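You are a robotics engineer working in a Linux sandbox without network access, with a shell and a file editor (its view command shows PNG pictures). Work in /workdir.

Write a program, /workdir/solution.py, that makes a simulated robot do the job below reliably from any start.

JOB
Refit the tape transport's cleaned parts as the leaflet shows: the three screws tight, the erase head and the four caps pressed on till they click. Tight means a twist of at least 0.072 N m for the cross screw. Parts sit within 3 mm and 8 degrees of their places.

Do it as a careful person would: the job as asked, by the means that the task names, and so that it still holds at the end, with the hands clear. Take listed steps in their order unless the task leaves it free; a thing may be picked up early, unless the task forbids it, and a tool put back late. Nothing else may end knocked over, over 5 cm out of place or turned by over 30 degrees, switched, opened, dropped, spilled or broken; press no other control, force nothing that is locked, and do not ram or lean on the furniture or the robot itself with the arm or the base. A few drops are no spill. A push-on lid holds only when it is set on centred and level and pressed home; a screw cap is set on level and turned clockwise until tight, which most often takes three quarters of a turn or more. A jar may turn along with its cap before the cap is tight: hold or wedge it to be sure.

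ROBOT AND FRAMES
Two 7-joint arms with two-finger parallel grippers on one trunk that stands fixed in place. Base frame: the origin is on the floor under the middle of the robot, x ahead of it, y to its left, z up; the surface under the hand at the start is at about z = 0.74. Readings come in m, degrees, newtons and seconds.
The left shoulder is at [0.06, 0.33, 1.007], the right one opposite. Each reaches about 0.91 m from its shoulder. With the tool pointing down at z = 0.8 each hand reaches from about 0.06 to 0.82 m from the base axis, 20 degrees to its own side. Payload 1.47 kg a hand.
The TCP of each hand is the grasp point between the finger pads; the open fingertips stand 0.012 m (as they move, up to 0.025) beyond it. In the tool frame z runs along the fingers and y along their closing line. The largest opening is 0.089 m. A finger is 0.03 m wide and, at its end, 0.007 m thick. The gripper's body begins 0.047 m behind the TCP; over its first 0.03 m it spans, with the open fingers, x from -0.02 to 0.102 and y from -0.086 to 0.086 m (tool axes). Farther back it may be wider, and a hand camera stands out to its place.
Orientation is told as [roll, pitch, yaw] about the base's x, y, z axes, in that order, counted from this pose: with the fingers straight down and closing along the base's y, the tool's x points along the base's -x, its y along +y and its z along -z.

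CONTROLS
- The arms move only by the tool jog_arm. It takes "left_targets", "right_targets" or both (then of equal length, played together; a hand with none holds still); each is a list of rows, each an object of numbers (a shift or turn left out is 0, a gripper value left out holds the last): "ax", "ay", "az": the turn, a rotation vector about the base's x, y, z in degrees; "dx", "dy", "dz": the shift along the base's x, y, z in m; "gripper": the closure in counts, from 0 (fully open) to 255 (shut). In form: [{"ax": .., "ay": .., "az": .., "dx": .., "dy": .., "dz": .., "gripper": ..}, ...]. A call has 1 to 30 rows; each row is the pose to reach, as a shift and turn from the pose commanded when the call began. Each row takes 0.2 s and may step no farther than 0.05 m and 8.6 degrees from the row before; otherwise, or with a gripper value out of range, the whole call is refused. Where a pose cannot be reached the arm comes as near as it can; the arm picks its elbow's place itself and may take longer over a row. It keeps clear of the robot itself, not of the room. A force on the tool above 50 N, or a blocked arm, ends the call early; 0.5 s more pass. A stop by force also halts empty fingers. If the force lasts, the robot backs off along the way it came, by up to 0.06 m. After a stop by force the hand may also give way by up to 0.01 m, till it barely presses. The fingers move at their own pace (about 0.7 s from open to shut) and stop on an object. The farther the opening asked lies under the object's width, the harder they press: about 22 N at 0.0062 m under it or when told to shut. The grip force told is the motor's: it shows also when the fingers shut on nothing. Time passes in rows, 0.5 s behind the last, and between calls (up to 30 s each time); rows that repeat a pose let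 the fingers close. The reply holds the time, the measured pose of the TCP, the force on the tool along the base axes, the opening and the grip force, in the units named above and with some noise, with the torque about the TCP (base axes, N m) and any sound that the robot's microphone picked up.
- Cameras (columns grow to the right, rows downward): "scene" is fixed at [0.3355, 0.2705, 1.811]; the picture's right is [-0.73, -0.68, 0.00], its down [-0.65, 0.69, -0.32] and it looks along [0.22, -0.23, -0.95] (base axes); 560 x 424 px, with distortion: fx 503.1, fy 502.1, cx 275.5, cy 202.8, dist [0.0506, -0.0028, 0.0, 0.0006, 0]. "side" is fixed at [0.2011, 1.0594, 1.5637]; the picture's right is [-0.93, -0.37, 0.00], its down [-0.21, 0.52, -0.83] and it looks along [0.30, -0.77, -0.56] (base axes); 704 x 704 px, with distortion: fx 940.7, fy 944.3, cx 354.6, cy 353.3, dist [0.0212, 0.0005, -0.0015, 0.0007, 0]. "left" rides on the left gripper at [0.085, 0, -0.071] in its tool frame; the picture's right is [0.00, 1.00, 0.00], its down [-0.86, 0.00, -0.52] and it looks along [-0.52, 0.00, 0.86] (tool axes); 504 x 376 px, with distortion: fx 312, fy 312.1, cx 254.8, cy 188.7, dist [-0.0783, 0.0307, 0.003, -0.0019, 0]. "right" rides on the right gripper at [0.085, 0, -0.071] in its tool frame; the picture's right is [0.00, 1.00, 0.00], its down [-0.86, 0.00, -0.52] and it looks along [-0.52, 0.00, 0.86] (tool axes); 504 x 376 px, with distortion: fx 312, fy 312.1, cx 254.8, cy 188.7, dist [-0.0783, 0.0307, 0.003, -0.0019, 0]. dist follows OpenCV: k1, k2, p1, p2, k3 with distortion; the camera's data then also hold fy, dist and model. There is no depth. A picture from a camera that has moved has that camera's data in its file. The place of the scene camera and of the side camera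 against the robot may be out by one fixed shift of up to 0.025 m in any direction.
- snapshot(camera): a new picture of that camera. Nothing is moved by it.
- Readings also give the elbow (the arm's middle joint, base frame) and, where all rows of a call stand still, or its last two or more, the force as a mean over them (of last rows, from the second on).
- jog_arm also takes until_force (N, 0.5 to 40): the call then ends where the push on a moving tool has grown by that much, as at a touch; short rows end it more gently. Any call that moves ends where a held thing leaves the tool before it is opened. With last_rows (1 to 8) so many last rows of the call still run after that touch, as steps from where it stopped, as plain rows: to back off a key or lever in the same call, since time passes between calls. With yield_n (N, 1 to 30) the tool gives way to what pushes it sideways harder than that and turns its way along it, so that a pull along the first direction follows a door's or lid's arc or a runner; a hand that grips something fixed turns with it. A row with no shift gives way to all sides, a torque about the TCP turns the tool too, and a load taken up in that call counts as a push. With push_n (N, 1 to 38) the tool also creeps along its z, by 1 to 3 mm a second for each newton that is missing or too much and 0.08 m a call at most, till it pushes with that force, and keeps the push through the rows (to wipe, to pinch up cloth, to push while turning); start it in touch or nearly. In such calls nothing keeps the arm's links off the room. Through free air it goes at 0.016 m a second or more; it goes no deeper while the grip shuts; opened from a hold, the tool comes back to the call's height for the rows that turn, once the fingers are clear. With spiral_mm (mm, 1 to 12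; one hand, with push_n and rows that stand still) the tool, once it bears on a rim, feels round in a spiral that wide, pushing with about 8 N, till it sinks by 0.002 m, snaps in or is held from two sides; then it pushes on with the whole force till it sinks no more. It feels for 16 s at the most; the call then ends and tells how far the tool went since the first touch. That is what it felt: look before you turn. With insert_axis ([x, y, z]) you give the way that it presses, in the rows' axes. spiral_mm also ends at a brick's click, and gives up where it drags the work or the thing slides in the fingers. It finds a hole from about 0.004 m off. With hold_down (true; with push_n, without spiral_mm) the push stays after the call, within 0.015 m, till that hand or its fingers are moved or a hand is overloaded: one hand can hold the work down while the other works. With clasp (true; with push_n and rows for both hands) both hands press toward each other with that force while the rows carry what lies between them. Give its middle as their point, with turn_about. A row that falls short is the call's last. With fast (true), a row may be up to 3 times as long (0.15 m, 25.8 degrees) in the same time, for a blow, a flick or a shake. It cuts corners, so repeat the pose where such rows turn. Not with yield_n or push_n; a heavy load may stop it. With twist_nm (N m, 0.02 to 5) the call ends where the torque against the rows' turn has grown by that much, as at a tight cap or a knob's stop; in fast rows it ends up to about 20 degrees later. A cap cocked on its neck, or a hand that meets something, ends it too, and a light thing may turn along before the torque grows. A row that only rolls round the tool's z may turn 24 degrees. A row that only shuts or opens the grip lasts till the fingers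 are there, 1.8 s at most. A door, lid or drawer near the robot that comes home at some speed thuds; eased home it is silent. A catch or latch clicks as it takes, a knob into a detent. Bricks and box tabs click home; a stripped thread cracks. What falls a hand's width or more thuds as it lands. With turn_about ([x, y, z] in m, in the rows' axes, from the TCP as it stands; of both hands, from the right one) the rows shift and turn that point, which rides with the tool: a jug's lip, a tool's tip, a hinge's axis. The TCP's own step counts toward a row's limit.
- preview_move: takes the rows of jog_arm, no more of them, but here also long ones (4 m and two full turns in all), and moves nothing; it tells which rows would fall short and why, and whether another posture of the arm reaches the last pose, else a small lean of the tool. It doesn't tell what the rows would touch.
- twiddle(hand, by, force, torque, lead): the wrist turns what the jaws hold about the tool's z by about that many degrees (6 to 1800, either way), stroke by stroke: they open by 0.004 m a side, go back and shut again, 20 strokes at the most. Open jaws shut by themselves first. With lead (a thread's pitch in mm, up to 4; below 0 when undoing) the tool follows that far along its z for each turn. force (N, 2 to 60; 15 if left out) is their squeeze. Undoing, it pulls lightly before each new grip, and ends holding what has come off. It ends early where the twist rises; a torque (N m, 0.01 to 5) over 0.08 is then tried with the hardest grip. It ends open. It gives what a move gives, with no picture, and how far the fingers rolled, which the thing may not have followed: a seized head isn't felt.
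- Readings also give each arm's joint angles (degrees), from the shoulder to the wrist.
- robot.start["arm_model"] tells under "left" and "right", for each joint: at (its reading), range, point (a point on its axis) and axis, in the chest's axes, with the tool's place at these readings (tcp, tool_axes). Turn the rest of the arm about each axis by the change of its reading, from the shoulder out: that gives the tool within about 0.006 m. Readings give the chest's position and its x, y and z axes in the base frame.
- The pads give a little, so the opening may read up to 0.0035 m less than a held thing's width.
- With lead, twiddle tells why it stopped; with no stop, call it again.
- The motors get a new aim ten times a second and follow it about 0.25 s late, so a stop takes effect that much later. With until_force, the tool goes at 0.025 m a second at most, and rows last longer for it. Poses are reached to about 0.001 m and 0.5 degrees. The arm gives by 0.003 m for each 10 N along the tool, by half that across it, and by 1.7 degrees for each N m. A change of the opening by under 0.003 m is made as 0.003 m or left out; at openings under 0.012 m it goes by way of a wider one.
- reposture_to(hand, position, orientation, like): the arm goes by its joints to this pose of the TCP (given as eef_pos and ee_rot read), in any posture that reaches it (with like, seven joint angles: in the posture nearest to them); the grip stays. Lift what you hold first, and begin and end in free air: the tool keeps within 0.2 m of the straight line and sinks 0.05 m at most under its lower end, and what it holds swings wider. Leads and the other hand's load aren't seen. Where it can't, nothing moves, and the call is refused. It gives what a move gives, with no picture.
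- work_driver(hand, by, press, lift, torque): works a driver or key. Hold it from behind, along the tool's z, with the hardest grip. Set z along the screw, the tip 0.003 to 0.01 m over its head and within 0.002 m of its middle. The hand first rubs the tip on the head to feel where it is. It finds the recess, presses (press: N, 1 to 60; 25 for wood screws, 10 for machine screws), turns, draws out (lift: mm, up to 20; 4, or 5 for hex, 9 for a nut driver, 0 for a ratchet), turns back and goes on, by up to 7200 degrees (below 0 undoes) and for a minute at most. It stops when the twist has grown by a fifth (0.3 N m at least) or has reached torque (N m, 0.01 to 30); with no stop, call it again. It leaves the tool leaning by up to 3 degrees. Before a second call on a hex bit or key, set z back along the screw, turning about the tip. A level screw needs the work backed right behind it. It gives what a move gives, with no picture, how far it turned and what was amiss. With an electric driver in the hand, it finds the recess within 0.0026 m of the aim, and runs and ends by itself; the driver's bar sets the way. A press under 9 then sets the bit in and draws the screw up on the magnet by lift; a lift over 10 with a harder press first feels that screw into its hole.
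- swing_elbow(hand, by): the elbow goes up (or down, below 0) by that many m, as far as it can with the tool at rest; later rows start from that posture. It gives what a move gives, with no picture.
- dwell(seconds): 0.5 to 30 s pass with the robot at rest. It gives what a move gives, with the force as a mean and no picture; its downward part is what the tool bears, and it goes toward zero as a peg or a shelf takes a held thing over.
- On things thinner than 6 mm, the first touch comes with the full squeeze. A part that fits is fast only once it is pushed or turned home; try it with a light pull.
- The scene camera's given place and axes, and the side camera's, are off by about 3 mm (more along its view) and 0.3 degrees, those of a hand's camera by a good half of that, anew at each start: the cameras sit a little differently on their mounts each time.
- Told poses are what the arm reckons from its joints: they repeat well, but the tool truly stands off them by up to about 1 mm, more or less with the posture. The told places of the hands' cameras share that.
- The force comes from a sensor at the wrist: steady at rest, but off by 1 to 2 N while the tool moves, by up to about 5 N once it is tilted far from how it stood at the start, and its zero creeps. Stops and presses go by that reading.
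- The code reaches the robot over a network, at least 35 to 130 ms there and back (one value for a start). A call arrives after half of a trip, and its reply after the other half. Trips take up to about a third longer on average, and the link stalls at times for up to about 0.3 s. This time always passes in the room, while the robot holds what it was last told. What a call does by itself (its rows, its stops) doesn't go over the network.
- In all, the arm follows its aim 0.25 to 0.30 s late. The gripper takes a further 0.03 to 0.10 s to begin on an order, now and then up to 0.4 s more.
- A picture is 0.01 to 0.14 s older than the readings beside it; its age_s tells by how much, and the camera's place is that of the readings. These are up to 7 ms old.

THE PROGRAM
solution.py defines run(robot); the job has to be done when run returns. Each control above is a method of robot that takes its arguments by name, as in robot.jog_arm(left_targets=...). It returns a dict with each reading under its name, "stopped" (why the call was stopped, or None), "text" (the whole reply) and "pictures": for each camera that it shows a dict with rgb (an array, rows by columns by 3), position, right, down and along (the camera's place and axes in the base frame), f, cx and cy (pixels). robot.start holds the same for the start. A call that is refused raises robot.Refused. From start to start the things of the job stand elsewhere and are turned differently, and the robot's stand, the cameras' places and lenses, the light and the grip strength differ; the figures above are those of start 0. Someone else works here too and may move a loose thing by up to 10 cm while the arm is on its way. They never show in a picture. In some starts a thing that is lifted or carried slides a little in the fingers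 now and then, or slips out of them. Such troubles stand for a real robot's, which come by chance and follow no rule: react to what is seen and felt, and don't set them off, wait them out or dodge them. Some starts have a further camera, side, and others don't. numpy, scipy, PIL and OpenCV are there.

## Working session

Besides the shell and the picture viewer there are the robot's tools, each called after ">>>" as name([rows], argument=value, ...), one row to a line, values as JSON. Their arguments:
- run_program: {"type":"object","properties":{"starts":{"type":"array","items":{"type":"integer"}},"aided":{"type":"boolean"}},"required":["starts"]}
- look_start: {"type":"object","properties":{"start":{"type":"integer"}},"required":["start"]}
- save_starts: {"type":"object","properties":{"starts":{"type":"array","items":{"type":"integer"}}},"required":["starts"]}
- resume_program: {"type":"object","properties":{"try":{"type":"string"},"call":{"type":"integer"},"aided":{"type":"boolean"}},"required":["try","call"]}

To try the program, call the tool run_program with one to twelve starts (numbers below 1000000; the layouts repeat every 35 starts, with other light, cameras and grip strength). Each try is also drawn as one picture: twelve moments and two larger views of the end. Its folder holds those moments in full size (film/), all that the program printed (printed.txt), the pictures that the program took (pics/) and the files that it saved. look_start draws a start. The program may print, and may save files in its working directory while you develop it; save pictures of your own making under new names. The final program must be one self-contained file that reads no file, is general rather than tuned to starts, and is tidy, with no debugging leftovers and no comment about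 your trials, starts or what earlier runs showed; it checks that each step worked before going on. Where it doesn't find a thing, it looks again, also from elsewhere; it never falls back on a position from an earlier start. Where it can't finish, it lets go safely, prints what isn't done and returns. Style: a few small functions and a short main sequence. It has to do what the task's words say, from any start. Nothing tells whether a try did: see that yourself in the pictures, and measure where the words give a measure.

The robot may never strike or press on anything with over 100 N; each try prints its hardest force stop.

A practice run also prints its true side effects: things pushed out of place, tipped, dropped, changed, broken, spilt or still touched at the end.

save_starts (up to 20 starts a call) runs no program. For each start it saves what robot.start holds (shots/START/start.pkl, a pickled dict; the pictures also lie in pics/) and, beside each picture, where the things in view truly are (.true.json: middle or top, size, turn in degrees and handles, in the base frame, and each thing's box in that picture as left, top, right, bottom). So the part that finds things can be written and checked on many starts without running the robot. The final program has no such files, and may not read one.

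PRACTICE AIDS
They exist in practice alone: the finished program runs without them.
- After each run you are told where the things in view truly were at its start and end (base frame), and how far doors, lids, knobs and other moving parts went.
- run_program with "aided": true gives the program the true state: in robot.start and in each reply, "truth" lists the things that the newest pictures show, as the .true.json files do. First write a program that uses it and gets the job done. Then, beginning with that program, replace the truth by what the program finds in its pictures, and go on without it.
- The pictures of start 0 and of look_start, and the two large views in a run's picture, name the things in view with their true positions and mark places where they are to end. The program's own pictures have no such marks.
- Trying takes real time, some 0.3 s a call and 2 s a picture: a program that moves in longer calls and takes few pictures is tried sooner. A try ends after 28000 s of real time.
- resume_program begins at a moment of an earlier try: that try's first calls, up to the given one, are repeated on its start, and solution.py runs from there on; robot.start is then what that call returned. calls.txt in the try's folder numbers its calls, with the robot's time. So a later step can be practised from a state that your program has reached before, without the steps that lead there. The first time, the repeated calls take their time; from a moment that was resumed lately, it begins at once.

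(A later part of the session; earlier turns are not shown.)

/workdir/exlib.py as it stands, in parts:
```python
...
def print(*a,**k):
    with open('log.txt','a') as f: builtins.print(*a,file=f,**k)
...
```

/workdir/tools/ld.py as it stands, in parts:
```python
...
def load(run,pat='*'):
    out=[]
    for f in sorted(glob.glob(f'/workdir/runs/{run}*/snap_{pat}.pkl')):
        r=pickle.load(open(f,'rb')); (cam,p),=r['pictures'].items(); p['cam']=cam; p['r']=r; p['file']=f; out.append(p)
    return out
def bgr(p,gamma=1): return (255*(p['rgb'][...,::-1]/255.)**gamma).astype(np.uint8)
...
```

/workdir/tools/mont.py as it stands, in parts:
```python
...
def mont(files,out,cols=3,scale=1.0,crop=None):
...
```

```bash
cd /workdir && ls && cat src/00_head.py src/30_arm.py
```

```text
ex1.py
ex2.py
exarm.py
exlib.py
fit
m1.py
pics
runs
shots
solution.py
src
start0
tools
v
"""Refits the cleaned parts of a tape transport in the order of its leaflet."""
import itertools

import cv2
import numpy as np
from scipy.spatial.transform import Rotation

MM = 0.001
X, Y, Z = np.eye(3)


class Trouble(Exception):
    """A step did not work out; the message says what was seen or felt."""


# ---------------------------------------------------------------- poses

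def turn(axis, degrees):
    """The pose that only turns about an axis."""
    out = np.eye(4)
    out[:3, :3] = Rotation.from_rotvec(np.asarray(axis, float) * degrees, degrees=True).as_matrix()
    return out


def shift(vector):
    """The pose that only shifts."""
    out = np.eye(4)
    out[:3, 3] = vector
    return out


def apply(pose, points):
    return points @ pose[:3, :3].T + pose[:3, 3]


def inverse(pose):
    return np.linalg.inv(pose)


def unit(vectors):
    return vectors / np.maximum(np.linalg.norm(vectors, axis=-1, keepdims=True), 1e-12)


def difference(start, goal):
    """Shift and rotation vector (radians), both in base axes, that lead from one pose to another."""
    spin = Rotation.from_matrix(goal[:3, :3] @ start[:3, :3].T).as_rotvec()
    return np.r_[goal[:3, 3] - start[:3, 3], spin]


def moved(pose, step):
    """The pose after a step as difference() gives it."""
    out = shift(pose[:3, 3] + step[:3])
    out[:3, :3] = Rotation.from_rotvec(step[3:]).as_matrix() @ pose[:3, :3]
    return out


def angle(a, b):
    """Degrees between two directions."""
    return np.degrees(np.arccos(np.clip(unit(a) @ unit(b), -1, 1)))



# ---------------------------------------------------------------- arms

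DOWN = turn(Y, 180)
CAMERA = np.array([0.085, 0, -0.071])
FULL = 0.0888


def fingertip(opening):
    """How far the fingers' ends stand beyond the tool point."""
    return np.sqrt(0.055 ** 2 - (opening / 2 - 0.009) ** 2) - 0.030


def dot(a, b):
    return (a * b).sum(-1)


def swing(a, b, axis):
    """Radians from one direction to another about an axis."""
    return np.arctan2(dot(np.cross(a, b), axis), dot(a, b))


def apart(a, b):
    """How far two poses differ: the shift, with the turn counted at 0.1 m from its axis."""
    return np.linalg.norm(difference(a, b) * [1, 1, 1, 0.1, 0.1, 0.1])


def between(start, goal, step=0.045, degrees=8.0):
    """Evenly spaced poses after the start, up to the goal."""
    way = difference(start, goal)
    count = int(np.ceil(max(np.linalg.norm(way[:3]) / step, np.degrees(np.linalg.norm(way[3:])) / degrees, 1)))
    return [moved(start, way * (i + 1) / count) for i in range(count)]


class Arm:
    """One arm with its hand and camera."""

    def __init__(self, robot, side):
        self.robot, self.side, self.reply = robot, side, robot.start
        self.sign = 1 if side == "left" else -1
        shoulder = robot.start["arm_model"][side]["point"][0]
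        self.shoulder = robot.start["chest position"] + np.dot(shoulder, robot.start["chest axes"])
        self.aim = self.pose
        self.mount = np.eye(4)

    def read(self, name):
        return np.array(self.reply[f"{self.side}_{name}"])

    @property
    def pose(self):
        roll, pitch, yaw = self.read("ee_rot")
        return shift(self.read("eef_pos")) @ turn(Z, yaw) @ turn(Y, pitch) @ turn(X, roll) @ DOWN

    def joints(self, poses):
        """Joint angles that give tool poses with the elbow straight up, and how far the arm is stretched."""
        upper, lower, z = 0.2977, 0.3512, poses[..., :3, 2]
        hub = poses[..., :3, 3] - 0.2468 * z - self.shoulder
        forearm = unit(hub * [1, 1, 0])
        for _ in range(8):
            lever = unit(forearm - z * dot(forearm, z)[..., None])
            wrist = hub - 0.076 * lever
            out, span = unit(wrist * [1, 1, 0]), np.linalg.norm(wrist, axis=-1)
            slope, excess = np.arccos(wrist[..., 2] / span), (upper ** 2 - lower ** 2) / span
            lift = slope - np.arccos(np.clip((span + excess) / (2 * upper), -1, 1)) - 0.1773
            dip = slope + np.arccos(np.clip((span - excess) / (2 * lower), -1, 1)) + 0.2225
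            forearm = out * np.sin(dip)[..., None] + Z * np.cos(dip)[..., None]
        angles = [swing(X, out, Z), lift, 0 * lift, dip - lift, swing(np.cross(Z, out), np.cross(lever, z), forearm),
                  np.arccos(np.clip(dot(forearm, z), -1, 1)), swing(lever, poses[..., :3, 0], z)]
        return np.degrees(np.stack(angles, -1)) * np.where(np.arange(7) % 2, 1, -self.sign), span

    def reaches(self, poses):
        """Which tool poses the arm takes with ease: not at full stretch, nor with a straight or wound-up wrist."""
        angles, span = self.joints(poses)
        return (span < 0.642) & (abs(angles[..., 4]) < 110) & (angles[..., 5] > 14) & (abs(angles[..., 6]) < 166)

    def jog(self, poses, opening=None, **options):
        """Moves through poses; gives why it stopped early, if it did."""
        for first in range(0, len(poses), 30):
            rows = []
            for pose in poses[first:first + 30]:
                way = difference(self.aim, pose)
                rows.append(dict(zip(("dx", "dy", "dz", "ax", "ay", "az"), map(float, [*way[:3], *np.degrees(way[3:])]))))
                if opening is not None:
                    rows[-1]["gripper"] = int(round(np.clip(255 * (1 - opening / FULL), 0, 255)))
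            self.reply = self.robot.jog_arm(**{f"{self.side}_targets": rows}, **options)
            stopped = self.reply["stopped"] or ("it fell short" if apart(self.pose, pose) > 0.004 else None)
            self.aim = self.pose if stopped or "push_n" in options else pose
            if stopped:
                return stopped
        return None

    def go(self, goal, opening=None, step=0.045, **options):
        return self.jog(between(self.aim, goal, step), opening, **options)

    def reposture(self, goal):
        """Goes to a pose by the joints, ending with the elbow straight up."""
        self.reply = self.robot.reposture_to(
            hand=self.side, position=goal[:3, 3].tolist(), like=self.joints(goal)[0].tolist(),
            orientation=Rotation.from_matrix((goal @ DOWN)[:3, :3]).as_euler("xyz", degrees=True).tolist())
        self.aim = self.pose if self.reply["stopped"] else goal
```

```bash
cd /workdir && cat src/10_shapes.py src/20_view.py exlib.py ex2.py; cat tools/ld.py tools/dev.py
```

```text
# ---------------------------------------------------------------- shapes (sizes in mm)

def prism(outline, z0, z1, side, top=None, taper=1.0):
    """A convex solid over an anticlockwise outline: its faces as (corners, colour), and if it is round."""
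    outline = np.array(outline, float)
    middle = outline.mean(0)
    low = np.c_[outline, np.full(len(outline), z0)] * MM
    high = np.c_[middle + taper * (outline - middle), np.full(len(outline), z1)] * MM
    walls = [(np.array([low[i - 1], low[i], high[i], high[i - 1]]), side) for i in range(len(low))]
    return [(low[::-1], top or side), (high, top or side)] + walls


def rod(x, y, radius, z0, z1, side, top=None, taper=1.0):
    around = np.linspace(0, 2 * np.pi, 36 if radius > 12 else 20, endpoint=False)
    radius = radius * (1 + around[1] ** 2 / 12)
    return prism(np.c_[x + radius * np.cos(around), y + radius * np.sin(around)], z0, z1, side, top, taper)


def block(x, y, width, depth, z0, z1, side, top=None, rounding=0):
    signs = np.array([[1, 1], [-1, 1], [-1, -1], [1, -1]])
    bends = np.radians(np.arange(4)[:, None] * 90 + (np.linspace(0, 90, 4) if rounding else [0]))
    corners = (signs * [width / 2 - rounding, depth / 2 - rounding])[:, None]
    outline = corners + rounding * np.stack([np.cos(bends), np.sin(bends)], -1)
    return prism(outline.reshape(-1, 2) + [x, y], z0, z1, side, top)


def placed(pose, solids):
    return [[(apply(pose, corners), colour) for corners, colour in solid] for solid in solids]


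def face_points(corners, gap):
    """Points spread over a convex face, about a gap apart."""
    middle = corners.mean(0)
    along = unit(corners[1] - corners[0])
    axes = np.array([along, np.cross(unit(np.cross(along, corners[2] - corners[1])), along)])
    flat = (corners - middle) @ axes.T
    low, size = flat.min(0), np.ptp(flat, axis=0)
    counts = np.maximum(1, np.round(size / gap)).astype(int)
    grid = low + (np.indices(counts).reshape(2, -1).T + 0.5) * size / counts
    sides, arms = np.roll(flat, -1, 0) - flat, grid[:, None] - flat
    inside = (sides[:, 0] * arms[..., 1] - sides[:, 1] * arms[..., 0] >= 0).all(1)
    return middle + grid[inside] @ axes, np.prod(size / counts)


class Shape:
    """A thing made of convex solids, with points on its edges and on its skin."""

    def __init__(self, solids, gap=1.5, edge_gap=None):
        self.solids = solids
        self.starts = np.cumsum([0] + [len(solid) for solid in solids[:-1]])
        faces = [face for solid in solids for face in solid]
        self.normals = unit(np.array([np.cross(c[1] - c[0], c[2] - c[1]) for c, _ in faces]))
        self.offsets = np.array([normal @ c[0] for normal, (c, _) in zip(self.normals, faces)])
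        self.corners = np.vstack([c for c, _ in faces])
        self.middle = (self.corners.min(0) + self.corners.max(0)) / 2
        self.radius = np.linalg.norm(self.corners - self.middle, axis=1).max()
        self.find_edges((edge_gap or gap) * MM)
        spread = [face_points(c, gap * MM) for c, _ in faces]
        owner = np.concatenate([np.full(len(points), i) for i, (points, _) in enumerate(spread)])
        skin = np.vstack([points for points, _ in spread])
        bare = self.distance(skin + 0.02 * MM * self.normals[owner]) > 0
        self.skin, owner = skin[bare], owner[bare]
        self.skin_area = self.normals[owner] * np.array([area for _, area in spread])[owner, None]
        self.skin_colour = np.array([colour for _, colour in faces])[owner]

    def find_edges(self, gap):
        rows = []
        for start, solid in zip(self.starts, self.solids):
            count = len(solid) - 2
            for i, (wall, _) in enumerate(solid[2:]):
                for a, b, other in ((0, 1, 0), (2, 3, 1), (1, 2, 2 + (i + 1) % count)):
                    steps = int(round(np.linalg.norm(wall[b] - wall[a]) / gap)) or int(other < 2)
                    rows += [[*(wall[a] + (wall[b] - wall[a]) * (k + 0.5) / steps), *unit(wall[b] - wall[a]),
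                              start + 2 + i, start + other] for k in range(steps)]
        rows = np.array(rows)
        self.edge_points, self.edge_ways, self.edge_faces = rows[:, :3], rows[:, 3:6], rows[:, 6:].astype(int)
        self.edge_sharp = np.prod(self.normals[self.edge_faces], axis=1).sum(1) < 0.85

    def distance(self, points):
        """How far points lie outside (at the least), or inside if below 0."""
        heights = points @ self.normals.T - self.offsets
        return np.maximum.reduceat(heights, self.starts, axis=1).min(1)

    def hides(self, eye, points):
        """Which points lie behind the shape, seen from the eye."""
        slope = (points - eye) @ self.normals.T
        reach = (self.offsets - self.normals @ eye) / np.where(slope == 0, 1e-12, slope)
        enter = np.maximum.reduceat(np.where(slope < 0, reach, 0), self.starts, axis=1)
        leave = np.minimum.reduceat(np.where(slope >= 0, reach, 1), self.starts, axis=1)
        return (enter + 0.002 < leave).any(1)

    def edges_seen(self, eye):
        """Indices of the edge points that show from the eye: creases and outlines."""
        front = (self.normals @ eye > self.offsets)[self.edge_faces]
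        shown = np.flatnonzero(np.where(self.edge_sharp, front.any(1), front[:, 0] != front[:, 1]))
        return shown[~self.hides(eye, self.edge_points[shown])]


# ---------------------------------------------------------------- seeing

class View:
    """A picture, the place of its camera, and what stands in the camera's way as (shape, pose)."""

    def __init__(self, picture, correction=np.eye(4), screens=()):
        pose = shift(picture["position"])
        pose[:3, :3] = np.transpose([picture["right"], picture["down"], picture["along"]])
        self.pose = correction @ pose
        self.eye = self.pose[:3, 3]
        self.lens = np.array([[picture["f"], 0, picture["cx"]], [0, picture["fy"], picture["cy"]], [0, 0, 1]])
        self.dist = np.array(picture["dist"], float)
        self.image = cv2.GaussianBlur(picture["rgb"].astype(np.float32), (0, 0), 0.6)
        self.screens = list(screens)

    def project(self, points):
        local = (points - self.eye) @ self.pose[:3, :3]
        flat = np.clip(local[..., :2] / np.maximum(local[..., 2:], 1e-3), -1.5, 1.5)
        x, y = flat[..., 0], flat[..., 1]
        k1, k2, p1, p2 = self.dist[:4]
        r2 = x * x + y * y
        gain = 1 + k1 * r2 + k2 * r2 * r2 + 2 * p1 * y + 2 * p2 * x
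        return np.stack([x * gain + p2 * r2, y * gain + p1 * r2], -1) * self.lens[[0, 1], [0, 1]] + self.lens[:2, 2]

    def on_plane(self, pixels, height):
        """Where the rays through pixels meet a level plane."""
        flat = cv2.undistortPoints(np.reshape(pixels, (-1, 1, 2)).astype(float), self.lens, self.dist)[:, 0]
        rays = np.c_[flat, np.ones(len(flat))] @ self.pose[:3, :3].T
        return self.eye + rays * (height - self.eye[2]) / np.minimum(rays[:, 2:], -1e-3)

    def shows(self, points, border=3):
        """Which points lie in the picture and behind none of the screens."""
        pixels = self.project(points)
        free = ((pixels > border) & (pixels < np.array(self.image.shape[1::-1]) - 1 - border)).all(1)
        for shape, pose in self.screens:
            if free.any():
                back = inverse(pose)
                free[free] = ~shape.hides(apply(back, self.eye), apply(back, points[free]))
        return free


def sample(image, pixels):
    pixels = pixels.astype(np.float32)
    return cv2.remap(image, pixels[..., 0], pixels[..., 1], cv2.INTER_LINEAR, borderMode=cv2.BORDER_REPLICATE)


def match_edges(view, shape, pose, spread):
    """For each edge point in sight: index, normal in the picture, pixels to the likeliest edge, its strength."""
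    index = shape.edges_seen(apply(inverse(pose), view.eye))
    index = index[view.shows(apply(pose, shape.edge_points[index]))]
    if not len(index):
        return index, np.zeros((0, 2)), np.zeros(0), np.zeros(0)
    pixels = view.project(apply(pose, shape.edge_points[index]))
    way = unit(view.project(apply(pose, shape.edge_points[index] + MM * shape.edge_ways[index])) - pixels)
    normal = way[:, ::-1] * [1, -1]
    steps = np.arange(-np.ceil(2.5 * spread) - 1, np.ceil(2.5 * spread) + 1.1, 0.5)
    line = pixels[:, None] + steps[:, None] * normal[:, None]
    colours = sum(sample(view.image, line + side * way[:, None]) for side in (-0.7, 0, 0.7)) / 3
    change = np.linalg.norm(colours[:, 2:] - colours[:, :-2], axis=2)
    before, here, after, steps = change[:, :-2], change[:, 1:-1], change[:, 2:], steps[2:-2]
    strength = here / (here + 4 + 0.12 * colours[:, 2:-2].mean(2))
    merit = strength ** 2 * ((here >= before) & (here >= after)) * np.exp(-0.5 * (steps / spread) ** 2)
    best = np.arange(len(index)), merit.argmax(1)
    refined = 0.25 * (after - before)[best] / np.maximum((2 * here - before - after)[best], 1e-3)
    return index, normal, steps[best[1]] + np.clip(refined, -0.25, 0.25), strength[best] * (merit[best] > 0)


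def fit(shape, pose, views, slack, spreads=(4, 3, 2, 1.5, 1, 1)):
    """Moves a shape till its edges lie on those in the views; slack is the 6 x 6 leeway of the first guess.

    Gives the pose and how well the edges agree, from 0 to 1."""
    start = pose = pose @ shift(shape.middle)
    home, stiffness, quality = shift(-shape.middle), np.linalg.inv(slack @ slack.T), 0.0
    for spread in spreads:
        rows, gaps, strengths = [], [], []
        for view in views:
            index, normal, gap, strength = match_edges(view, shape, pose @ home, spread)
            points = shape.edge_points[index] - shape.middle
            nudged = view.project(np.array([apply(moved(pose, 1e-5 * step), points) for step in np.eye(7, 6)]))
            rows.append(((nudged[:6] - nudged[6]) * normal).sum(2).T / 1e-5)
            gaps.append(gap)
            strengths.append(strength)
        rows, gaps, strengths = np.vstack(rows), np.concatenate(gaps), np.concatenate(strengths)
        if len(gaps) < 8:
            return start @ home, 0.0
        step, pull = np.zeros(6), stiffness @ difference(pose, start)
        for _ in range(4):
            weights = strengths ** 2 / (1 + ((gaps - rows @ step) / (0.5 * spread)) ** 2) / spread ** 2
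            step = np.linalg.solve((rows.T * weights) @ rows + stiffness, (rows.T * weights) @ gaps + pull)
        pose = moved(pose, step)
        quality = np.mean(strengths * np.exp(-0.5 * ((gaps - rows @ step) / 0.7) ** 2))
    return pose @ home, quality


def leeway(millimetres, degrees, axes=np.eye(3)):
    """The slack of fit(): how far a guess may be off along and about the given axes."""
    sizes = np.r_[np.ones(3) * millimetres * MM, np.radians(np.ones(3) * degrees)]
    return np.kron(np.eye(2), axes[:3, :3]) * sizes


import pickle,time,builtins
AXIS=np.array([-.518,0,.855])
np.set_printoptions(suppress=True,linewidth=200,precision=4)
def print(*a,**k):
    with open('log.txt','a') as f: builtins.print(*a,file=f,**k)
N=[0]
def snap(arm,tag='',cam=None):
    r=arm.robot.snapshot(camera=cam or arm.side); p=r['pictures'][cam or arm.side]
    d={k:v for k,v in arm.reply.items() if k!='pictures'}; d['pictures']=r['pictures']; d['truth']=r.get('truth'); d['tool']=arm.pose; d['width']=float(arm.read('width')); d['side']=arm.side
    pickle.dump(d,open(f'snap_{N[0]:03d}_{tag}.pkl','wb')); N[0]+=1
    return p
def facing(yaw,tilt=0):
    "tool orientation: camera on the side given by yaw (0 = +x); tilt>0 makes the camera look more steeply down"
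    return turn(Z,yaw+180)@turn(Y,tilt)@DOWN
def lookpose(pt,yaw,dist,tilt=0):
    return shift(pt)@facing(yaw,tilt)@shift(-CAMERA-dist*AXIS)
def show(a,goal=None,tag=''):
    d=difference(a.aim if goal is None else goal,a.pose)
    print(tag,a.side,a.reply['t'],'err',(d[:3]*1e3).round(1),np.degrees(d[3:]).round(1),'pos',a.read('eef_pos'),'q',a.read('joint angles').round(),a.joints(a.pose)[0].round(),'F',a.read('contact_force'),'T',a.read('wrist_torque'),'w',a.read('width'),a.read('finger_force'),a.reply['stopped'])
def yawof(a,pose):
    x=pose[:3,0]+0; d=pose[:3,3]-a.shoulder
    return np.degrees(swing(d*[1,1,0],(x-pose[:3,2]*0)*[1,1,0],Z))
def hop(a,goal,z=.9,opening=None):
    "up, across, down"
    s=a.aim.copy(); s[2,3]=max(s[2,3],z); e=goal.copy(); e[2,3]=max(e[2,3],z)
    def parts(p):
        t=Rotation.align_vectors([p[:3,2]],[-Z])[0]; x=t.inv().apply(p[:3,0]); d=p[:3,3]-a.shoulder; az=np.degrees(np.arctan2(d[1],d[0]))
        return np.r_[p[:3,3],np.degrees(t.as_rotvec()),az+(np.degrees(np.arctan2(x[1],x[0]))-az+180)%360-180]
    A,B=parts(s),parts(e); n=int(np.ceil(max(np.linalg.norm((B-A)[:3])/.045,(np.linalg.norm((B-A)[3:6])+abs(B[6]-A[6]))/8,1)))
    mid=[shift(v[:3])@turn(v[3:6],1)@facing(v[6]) for v in np.linspace(A,B,n+1)[1:]]
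    return a.jog(between(a.aim,s)+mid+between(e,goal),opening)
def ready(robot):
    L,R=Arm(robot,'left'),Arm(robot,'right')
    for a in (L,R):
        a.go(shift([.45,.33*a.sign,1.03])@DOWN); a.reposture(shift([.58,.33*a.sign,1.0])@facing(0)); show(a)
    return L,R
def park(a):
    hop(a,shift([.58,.36*a.sign,.98])@facing(0),.93); a.reposture(shift([.37,.38*a.sign,1.05])@facing(0))
def unpark(a): a.reposture(shift([.58,.36*a.sign,.98])@facing(0))
def run(robot):
    L,R=ready(robot)
    for g in (lookpose((.87,.02,.90),90,.2,-10),lookpose((.90,.02,.95),90,.2,-10),lookpose((.90,.02,.95),155,.22,-50)):
        if L.reaches(g):
            park(R); hop(L,g,1.0); show(L); snap(L,'leaf'); unpark(R)
    park(L)
    for tag,pt,views in (
        ('cap',(.645,-.337,.753),[(0,.13,0),(75,.13,-30),(-90,.13,0),(-90,.13,-35)]),
        ('screw',(.633,-.45,.751),[(0,.125,0),(90,.125,0),(-90,.125,0),(-90,.125,-35),(80,.125,-35),(150,.125,-15),(0,.125,25)]),
        ('rack',(.707,-.40,.755),[(0,.16,20),(90,.15,0),(-90,.15,0),(150,.15,-30)]),
        ('stand',(.707,-.331,.755),[(0,.14,20),(90,.14,0),(-90,.14,0)]),
        ('erase',(.783,-.392,.748),[(0,.14,25),(120,.135,-10),(-120,.135,-10),(150,.14,-20),(-130,.14,-30)]),
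        ('screwb',(.776,-.318,.744),[(0,.14,25),(120,.135,-10),(-120,.135,-10)]),
        ('audio',(.784,-.156,.756),[(0,.16,25),(-110,.16,-20),(-140,.16,-15),(160,.18,-15),(60,.17,20),(-60,.17,30)]),
        ('driver',(.54,-.30,.76),[(0,.24,0),(90,.22,0),(-90,.22,0),(0,.22,-25)])):
        for yaw,d,t in views:
            g=lookpose(pt,yaw,d,t)
            if not R.reaches(g): print('no reach',tag,yaw,t); continue
            r=hop(R,g,.85); show(R,tag=tag); snap(R,tag)
            if r: print(R.reply['text'])
    for w in (.0888,.06,.04,.02,.01,0):
        if w==.0888: hop(R,lookpose((.62,-.6,.74),90,.2,0),.9)
        R.jog([R.aim]*2,w); snap(R,'ownR')
import pickle,glob,numpy as np,cv2
def load(run,pat='*'):
    out=[]
    for f in sorted(glob.glob(f'/workdir/runs/{run}*/snap_{pat}.pkl')):
        r=pickle.load(open(f,'rb')); (cam,p),=r['pictures'].items(); p['cam']=cam; p['r']=r; p['file']=f; out.append(p)
    return out
def bgr(p,gamma=1): return (255*(p['rgb'][...,::-1]/255.)**gamma).astype(np.uint8)
from scipy.spatial.transform import Rotation as Rot
def K(p): return np.array([[p['f'],0,p['cx']],[0,p['fy'],p['cy']],[0,0,1]])
def proj(p,X):
    R=np.array([p['right'],p['down'],p['along']]); c=(np.asarray(X,float)-p['position'])@R.T
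    x,y=c[...,0]/c[...,2],c[...,1]/c[...,2]; k1,k2,p1,p2,_=p['dist']; r=x*x+y*y; g=1+k1*r+k2*r*r
    return np.stack([p['f']*(x*g+2*p1*x*y+p2*(r+2*x*x))+p['cx'],p['fy']*(y*g+p1*(r+2*y*y)+2*p2*x*y)+p['cy']],-1)
def ortho(p,o,u,v,w,h,res,gamma=.7):
    a,b=np.meshgrid(np.arange(-w/2,w/2,res),np.arange(h/2,-h/2,-res))
    uv=proj(p,np.array(o)+a[...,None]*np.array(u)+b[...,None]*np.array(v)).astype(np.float32)
    return cv2.remap(bgr(p,gamma),uv[...,0],uv[...,1],cv2.INTER_CUBIC)
def grid(im,w,h,res,step=.01):
    im=im.copy();o=im.copy()
    for k in range(-30,31):
        x=int(round((k*step+w/2)/res));y=int(round((h/2-k*step)/res))
        cv2.line(o,(x,0),(x,im.shape[0]),(255,255,0) if k%5 else (0,0,255),1);cv2.line(o,(0,y),(im.shape[1],y),(255,255,0) if k%5 else (0,0,255),1)
    return cv2.addWeighted(im,.75,o,.25,0)
def ray(p,uv):
    x=cv2.undistortPoints(np.array([[uv]],float),K(p),np.array(p['dist']))[0,0]
    return p['position'],x[0]*p['right']+x[1]*p['down']+p['along']
def tri(rs):
    A=0;b=0
    for o,v in rs:
        v=v/np.linalg.norm(v);M=np.eye(3)-np.outer(v,v);A=A+M;b=b+M@o
    return np.linalg.solve(A,b)
import sys,glob,os; sys.path.insert(0,'/workdir/tools')
from ld import load,bgr,ortho,grid
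from mont import mont
def use(*names):
    g={}
    for n in names: exec(compile(open(f'/workdir/src/{n}.py').read(),n,'exec'),g)
    return g
import numpy as np,cv2
np.set_printoptions(suppress=True,linewidth=200,precision=4)
def overlay(g,view,items,scale=4,box=None,gamma=.7,pad=14,size=None):
    pts=[]
    for shape,pose in items:
        i=shape.edges_seen(g['apply'](g['inverse'](pose),view.eye)); P=g['apply'](pose,shape.edge_points[i]); P=P[view.shows(P)]; pts.append(view.project(P))
    allp=np.vstack(pts)
    if box is None:
        if len(allp)==0: box=(0,0,504,376)
        else: box=(max(0,int(allp[:,0].min())-pad),max(0,int(allp[:,1].min())-pad),int(allp[:,0].max())+pad,int(allp[:,1].max())+pad)
    im=(255*(view.image[box[1]:box[3],box[0]:box[2],::-1]/255)**gamma).astype(np.uint8)
    if size: scale=size/max(im.shape[:2])
    im=cv2.resize(im,None,fx=scale,fy=scale,interpolation=cv2.INTER_CUBIC)
    for k,uv in enumerate(pts):
        for u,v in (uv-box[:2]+.5)*scale-.5: cv2.circle(im,(int(u*16),int(v*16)),12,[(255,0,255),(0,255,0),(255,255,0)][k%3],-1,cv2.LINE_AA,4)
    return im
def toolpose(g,r,side):
    a,b,c=r[side+'_ee_rot']; return g['shift'](r[side+'_eef_pos'])@g['turn'](g['Z'],c)@g['turn'](g['Y'],b)@g['turn'](g['X'],a)@g['turn'](g['Y'],180)
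```

View /workdir/start0/pics/000_scene.png

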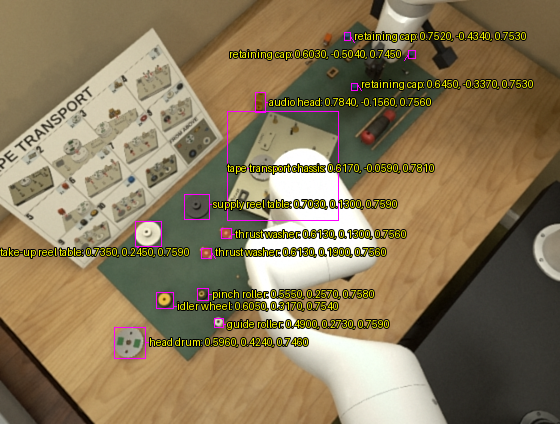

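View /workdir/start0/pics/000_side.png

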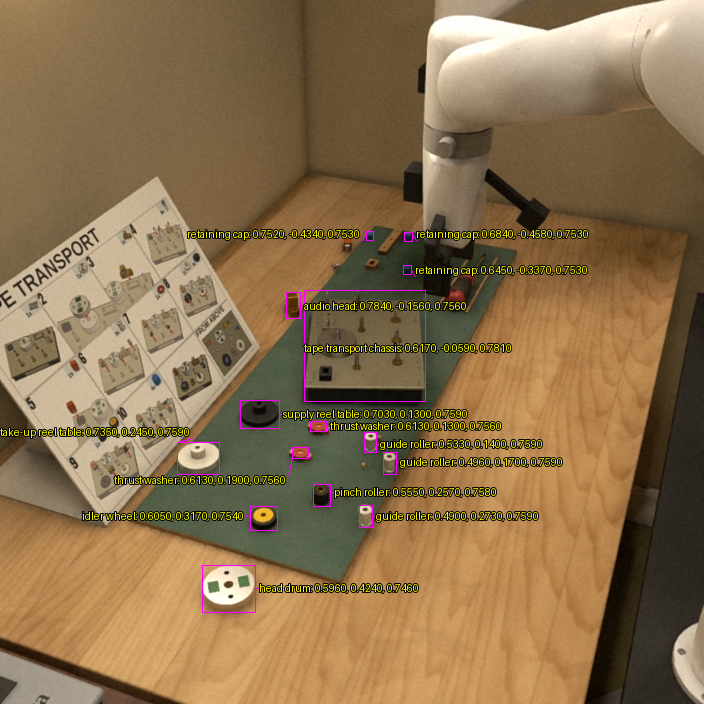

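```bash
cd /workdir && ls runs/008_start0 runs/008_start0/pics | head -120; ls v | head -100; cat shots/0/pics/000_scene.true.json | head -c 5000; cat fit/fing.py
```

```text
runs/008_start0:
calls.txt
film
film.png
log.txt
pics
printed.txt
snap_000_cap.pkl
snap_001_cap.pkl
snap_002_cap.pkl
snap_003_cap.pkl
snap_004_screw.pkl
snap_005_screw.pkl
snap_006_screw.pkl
snap_007_screw.pkl
snap_008_screw.pkl
snap_009_screw.pkl
snap_010_rack.pkl
snap_011_rack.pkl
snap_012_rack.pkl
snap_013_rack.pkl
snap_014_stand.pkl
snap_015_stand.pkl
snap_016_stand.pkl
snap_017_erase.pkl
snap_018_erase.pkl
snap_019_erase.pkl
snap_020_erase.pkl
snap_021_erase.pkl
snap_022_screwb.pkl
snap_023_screwb.pkl
snap_024_screwb.pkl
snap_025_audio.pkl
snap_026_audio.pkl
snap_027_audio.pkl
snap_028_audio.pkl
snap_029_audio.pkl
snap_030_audio.pkl
snap_031_driver.pkl
snap_032_driver.pkl
snap_033_driver.pkl
snap_034_driver.pkl
snap_035_ownR.pkl
snap_036_ownR.pkl
snap_037_ownR.pkl
snap_038_ownR.pkl
snap_039_ownR.pkl
snap_040_ownR.pkl
solution.py

runs/008_start0/pics:
000_left.json
000_left.png
000_right.json
000_right.png
000_scene.json
000_scene.png
000_side.json
000_side.png
010_right.json
010_right.png
013_right.json
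013_right.png
016_right.json
016_right.png
018_right.json
018_right.png
021_right.json
021_right.png
023_right.json
023_right.png
026_right.json
026_right.png
028_right.json
028_right.png
032_right.json
032_right.png
035_right.json
035_right.png
038_right.json
038_right.png
040_right.json
040_right.png
043_right.json
043_right.png
047_right.json
047_right.png
050_right.json
050_right.png
052_right.json
052_right.png
055_right.json
055_right.png
057_right.json
057_right.png
060_right.json
060_right.png
064_right.json
064_right.png
068_right.json
068_right.png
072_right.json
072_right.png
075_right.json
075_right.png
077_right.json
077_right.png
081_right.json
081_right.png
083_right.json
083_right.png
086_right.json
086_right.png
088_right.json
088_right.png
092_right.json
092_right.png
094_right.json
094_right.png
097_right.json
a.png
b.png
c.png
{"time_s": 0.0, "things": [{"name": "tape transport chassis", "centre": [0.617, -0.059, 0.781], "size": [0.24, 0.17, 0.066], "yaw": -69.0, "tilt": 0, "foot_top_z": [0.748, 0.813], "box": [227, 111, 338, 220]}, {"name": "thrust washer", "centre": [0.613, 0.13, 0.756], "size": [0.022, 0.022, 0.002], "yaw": -90.0, "tilt": 0, "foot_top_z": [0.755, 0.757], "box": [221, 228, 231, 238]}, {"name": "supply reel table", "centre": [0.703, 0.13, 0.759], "size": [0.054, 0.054, 0.022], "yaw": -90.0, "tilt": 0, "foot_top_z": [0.748, 0.77], "box": [184, 194, 209, 219]}, {"name": "thrust washer", "centre": [0.613, 0.19, 0.756], "size": [0.022, 0.022, 0.002], "yaw": -90.0, "tilt": 0, "foot_top_z": [0.755, 0.757], "box": [201, 248, 211, 258]}, {"name": "take-up reel table", "centre": [0.735, 0.245, 0.759], "size": [0.054, 0.054, 0.022], "yaw": -172.0, "tilt": 0, "foot_top_z": [0.748, 0.77], "box": [135, 221, 161, 246]}, {"name": "idler wheel", "centre":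 [0.605, 0.317, 0.754], "size": [0.032, 0.032, 0.012], "yaw": -103.0, "tilt": 0, "foot_top_z": [0.748, 0.76], "box": [156, 292, 173, 308]}, {"name": "pinch roller", "centre": [0.555, 0.257, 0.758], "size": [0.021, 0.021, 0.02], "yaw": -121.0, "tilt": 0, "foot_top_z": [0.748, 0.768], "box": [197, 288, 208, 300]}, {"name": "guide roller", "centre": [0.496, 0.17, 0.759], "size": [0.016, 0.016, 0.022], "yaw": 86.0, "tilt": 0, "foot_top_z": [0.748, 0.77]}, {"name": "guide roller", "centre": [0.533, 0.14, 0.759], "size": [0.016, 0.016, 0.022], "yaw": -141.0, "tilt": 0, "foot_top_z": [0.748, 0.77]}, {"name": "guide roller", "centre": [0.49, 0.273, 0.759], "size": [0.016, 0.016, 0.022], "yaw": 42.0, "tilt": 0, "foot_top_z": [0.748, 0.77], "box": [214, 318, 223, 327]}, {"name": "head drum", "centre": [0.596, 0.424, 0.746], "size": [0.058, 0.058, 0.012], "yaw": 125.0, "tilt": 0, "foot_top_z": [0.74, 0.752], "box": [114, 327, 145, 358]}, {"name": "audio head", "centre": [0.784, -0.156, 0.756], "size": [0.046, 0.016, 0.032], "yaw": -55.0, "tilt": 0, "foot_top_z": [0.74, 0.772], "box": [255, 92, 265, 112]}, {"name": "retaining cap", "centre": [0.684, -0.458, 0.753], "size": [0.014, 0.014, 0.011], "yaw": 41.0, "tilt": 0, "foot_top_z": [0.748, 0.759]}, {"name": "retaining cap", "centre": [0.752, -0.434, 0.753], "size": [0.014, 0.014, 0.011], "yaw": -28.0, "tilt": 0, "foot_top_z": [0.748, 0.759], "box": [344, 32, 350, 40]}, {"name": "retaining cap", "centre": [0.645, -0.337, 0.753], "size": [0.014, 0.014, 0.011], "yaw": 158.0, "tilt": 0, "foot_top_z": [0.748, 0.759], "box": [351, 83, 357, 90]}, {"name": "retaining cap", "centre": [0.603, -0.504, 0.745], "size": [0.014, 0.014, 0.011], "yaw": -23.0, "tilt": 0, "foot_top_z": [0.74, 0.751], "box": [408, 50, 415, 58]}]}exec(open('/workdir/fit/parts.py').read().split("if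 __name__")[0])
placed=g['placed']
def tip(w): return np.sqrt(.055**2-(w/2-.009)**2)-.030
PR=load('008_start0','*ownR'); PL=load('007_start0','*ownL')
NOM=np.eye(4); NOM[:3,3]=[.085,0,-.071]; a=np.radians(31.1); NOM[:3,:3]=np.array([[0,1,0],[-np.cos(a),0,-np.sin(a)],[-np.sin(a),0,np.cos(a)]]).T
P=PR[:5]+PL[:5]; V=[View(p) for p in P]
def shows(s,pts,border=3):
    u,v=s.project(pts).T; return (u>3)&(u<500)&(v>3)&(v<372)
for v in V: v.shows=types.MethodType(shows,v)
geo=dict(pw=30,pi=1,pl=38,pt=2,p0=0,pr=3,w=32,l=40,t=7,r=4,rw=16,rz=10,rt=13.8)
def solids(p):
    # finger frame: x across, y along the finger (0 at its end, + toward the body), z outward
    return [block(0,p.pi+p.pl/2,p.pw,p.pl,p.p0,p.pt,c,rounding=p.pr),block(0,p.l/2,p.w,p.l,p.pt,p.t,c,rounding=p.r),block(0,p.rz+12,p.rw,24,p.t-1,p.rt,c)]
@functools.lru_cache(4)
def shape(t): return F(solids(types.SimpleNamespace(**dict(zip(geo,t)))),edge_gap=1.03)
p=dict(geo)
for s in 'RL':
    for k in range(6): p[s+str(k)]=0
p.update(R3=.05,R4=-.07,R5=.11,L0=-1.2,L1=-1.9,L2=0)
def build(p):
    sh=shape(tuple(p[k] for k in geo)); out=[]
    for i,q in enumerate(P):
        w=q['r']['width']; s='R' if i<5 else 'L'; M=NOM@small([p[s+str(k)] for k in range(6)])
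        for a in (0,180): out.append((i,sh,turn(Z,a)@shift([0,w/2,tip(w)])@turn(X,-90),M))
    return out
prior={s+str(k):2 if k<3 else (.02 if s=='R' else .25) for s in 'RL' for k in range(6)}
p,sd=bundle(g,build,p,[s+str(k) for s in 'RL' for k in range(3)],V,(5,4,3,2),prior); show(p,sd)
p,sd=bundle(g,build,p,[k for k in p if k not in('pl','l')],V,(3,2,1.5,1,1,.8,.8),prior); show(p,sd)
it=build(p); mont([overlay(g,V[i],[x[1:3] for x in it[2*i:2*i+2]],3.5,b,.45) for i,b in((0,(0,220,290,376)),(2,(110,200,400,356)),(4,(110,200,400,356)),(5,(0,220,290,376)),(6,(110,200,400,356)),(8,(110,200,400,356)))],'/workdir/v/a.png',2)
```

```bash
cd /workdir && cat tools/mont.py && python -c "
import sys; sys.path.insert(0,'tools')
from dev import *
P=load('008_start0','*driver')
mont([cv2.resize(bgr(p,.7),None,fx=1.6,fy=1.6,interpolation=cv2.INTER_CUBIC) for p in P],'v/a.png',2)
for p in P: print(p['position'],p['along'])
"; ls runs; ls runs/*/ | grep -i leaf
```

```text
import sys,cv2,numpy as np
def mont(files,out,cols=3,scale=1.0,crop=None):
    ims=[]
    for f in files:
        im=cv2.imread(f) if isinstance(f,str) else f
        if im is None: continue
        if crop: im=im[crop[1]:crop[3],crop[0]:crop[2]]
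        im=cv2.resize(im,None,fx=scale,fy=scale,interpolation=cv2.INTER_CUBIC if scale>1 else cv2.INTER_AREA)
        if isinstance(f,str): cv2.putText(im,'/'.join(f.split('/')[-3:])[-34:],(3,12),0,0.4,(0,255,255),1)
        ims.append(im)
    h=max(i.shape[0] for i in ims);w=max(i.shape[1] for i in ims)
    rows=(len(ims)+cols-1)//cols
    M=np.zeros((rows*h,cols*w,3),np.uint8)
    for k,i in enumerate(ims): M[k//cols*h:k//cols*h+i.shape[0],k%cols*w:k%cols*w+i.shape[1]]=i
    cv2.imwrite(out,M)
if __name__=='__main__':
    mont(sys.argv[4:],sys.argv[1],int(sys.argv[2]),float(sys.argv[3]))
[ 0.6639 -0.3009  0.9611] [-0.5151 -0.0057 -0.8571]
[ 0.5411 -0.1861  0.9475] [-0.0008 -0.5195 -0.8544]
[ 0.5411 -0.4141  0.9484] [ 0.0032  0.517  -0.8559]
[ 0.7237 -0.3002  0.8816] [-0.8311  0.0035 -0.5561]
003_start0
004_start0
005_start0
005_start1
005_start2
005_start3
006_start13
006_start16
006_start19
006_start20
006_start5
006_start6
006_start7
006_start8
007_start0
008_start0
snap_001_leaf.pkl
snap_002_leaf.pkl
snap_003_leaf.pkl
snap_004_leaf.pkl
snap_005_leaf.pkl
snap_006_leaf.pkl
snap_027_leaf.pkl
snap_028_leaf.pkl
```

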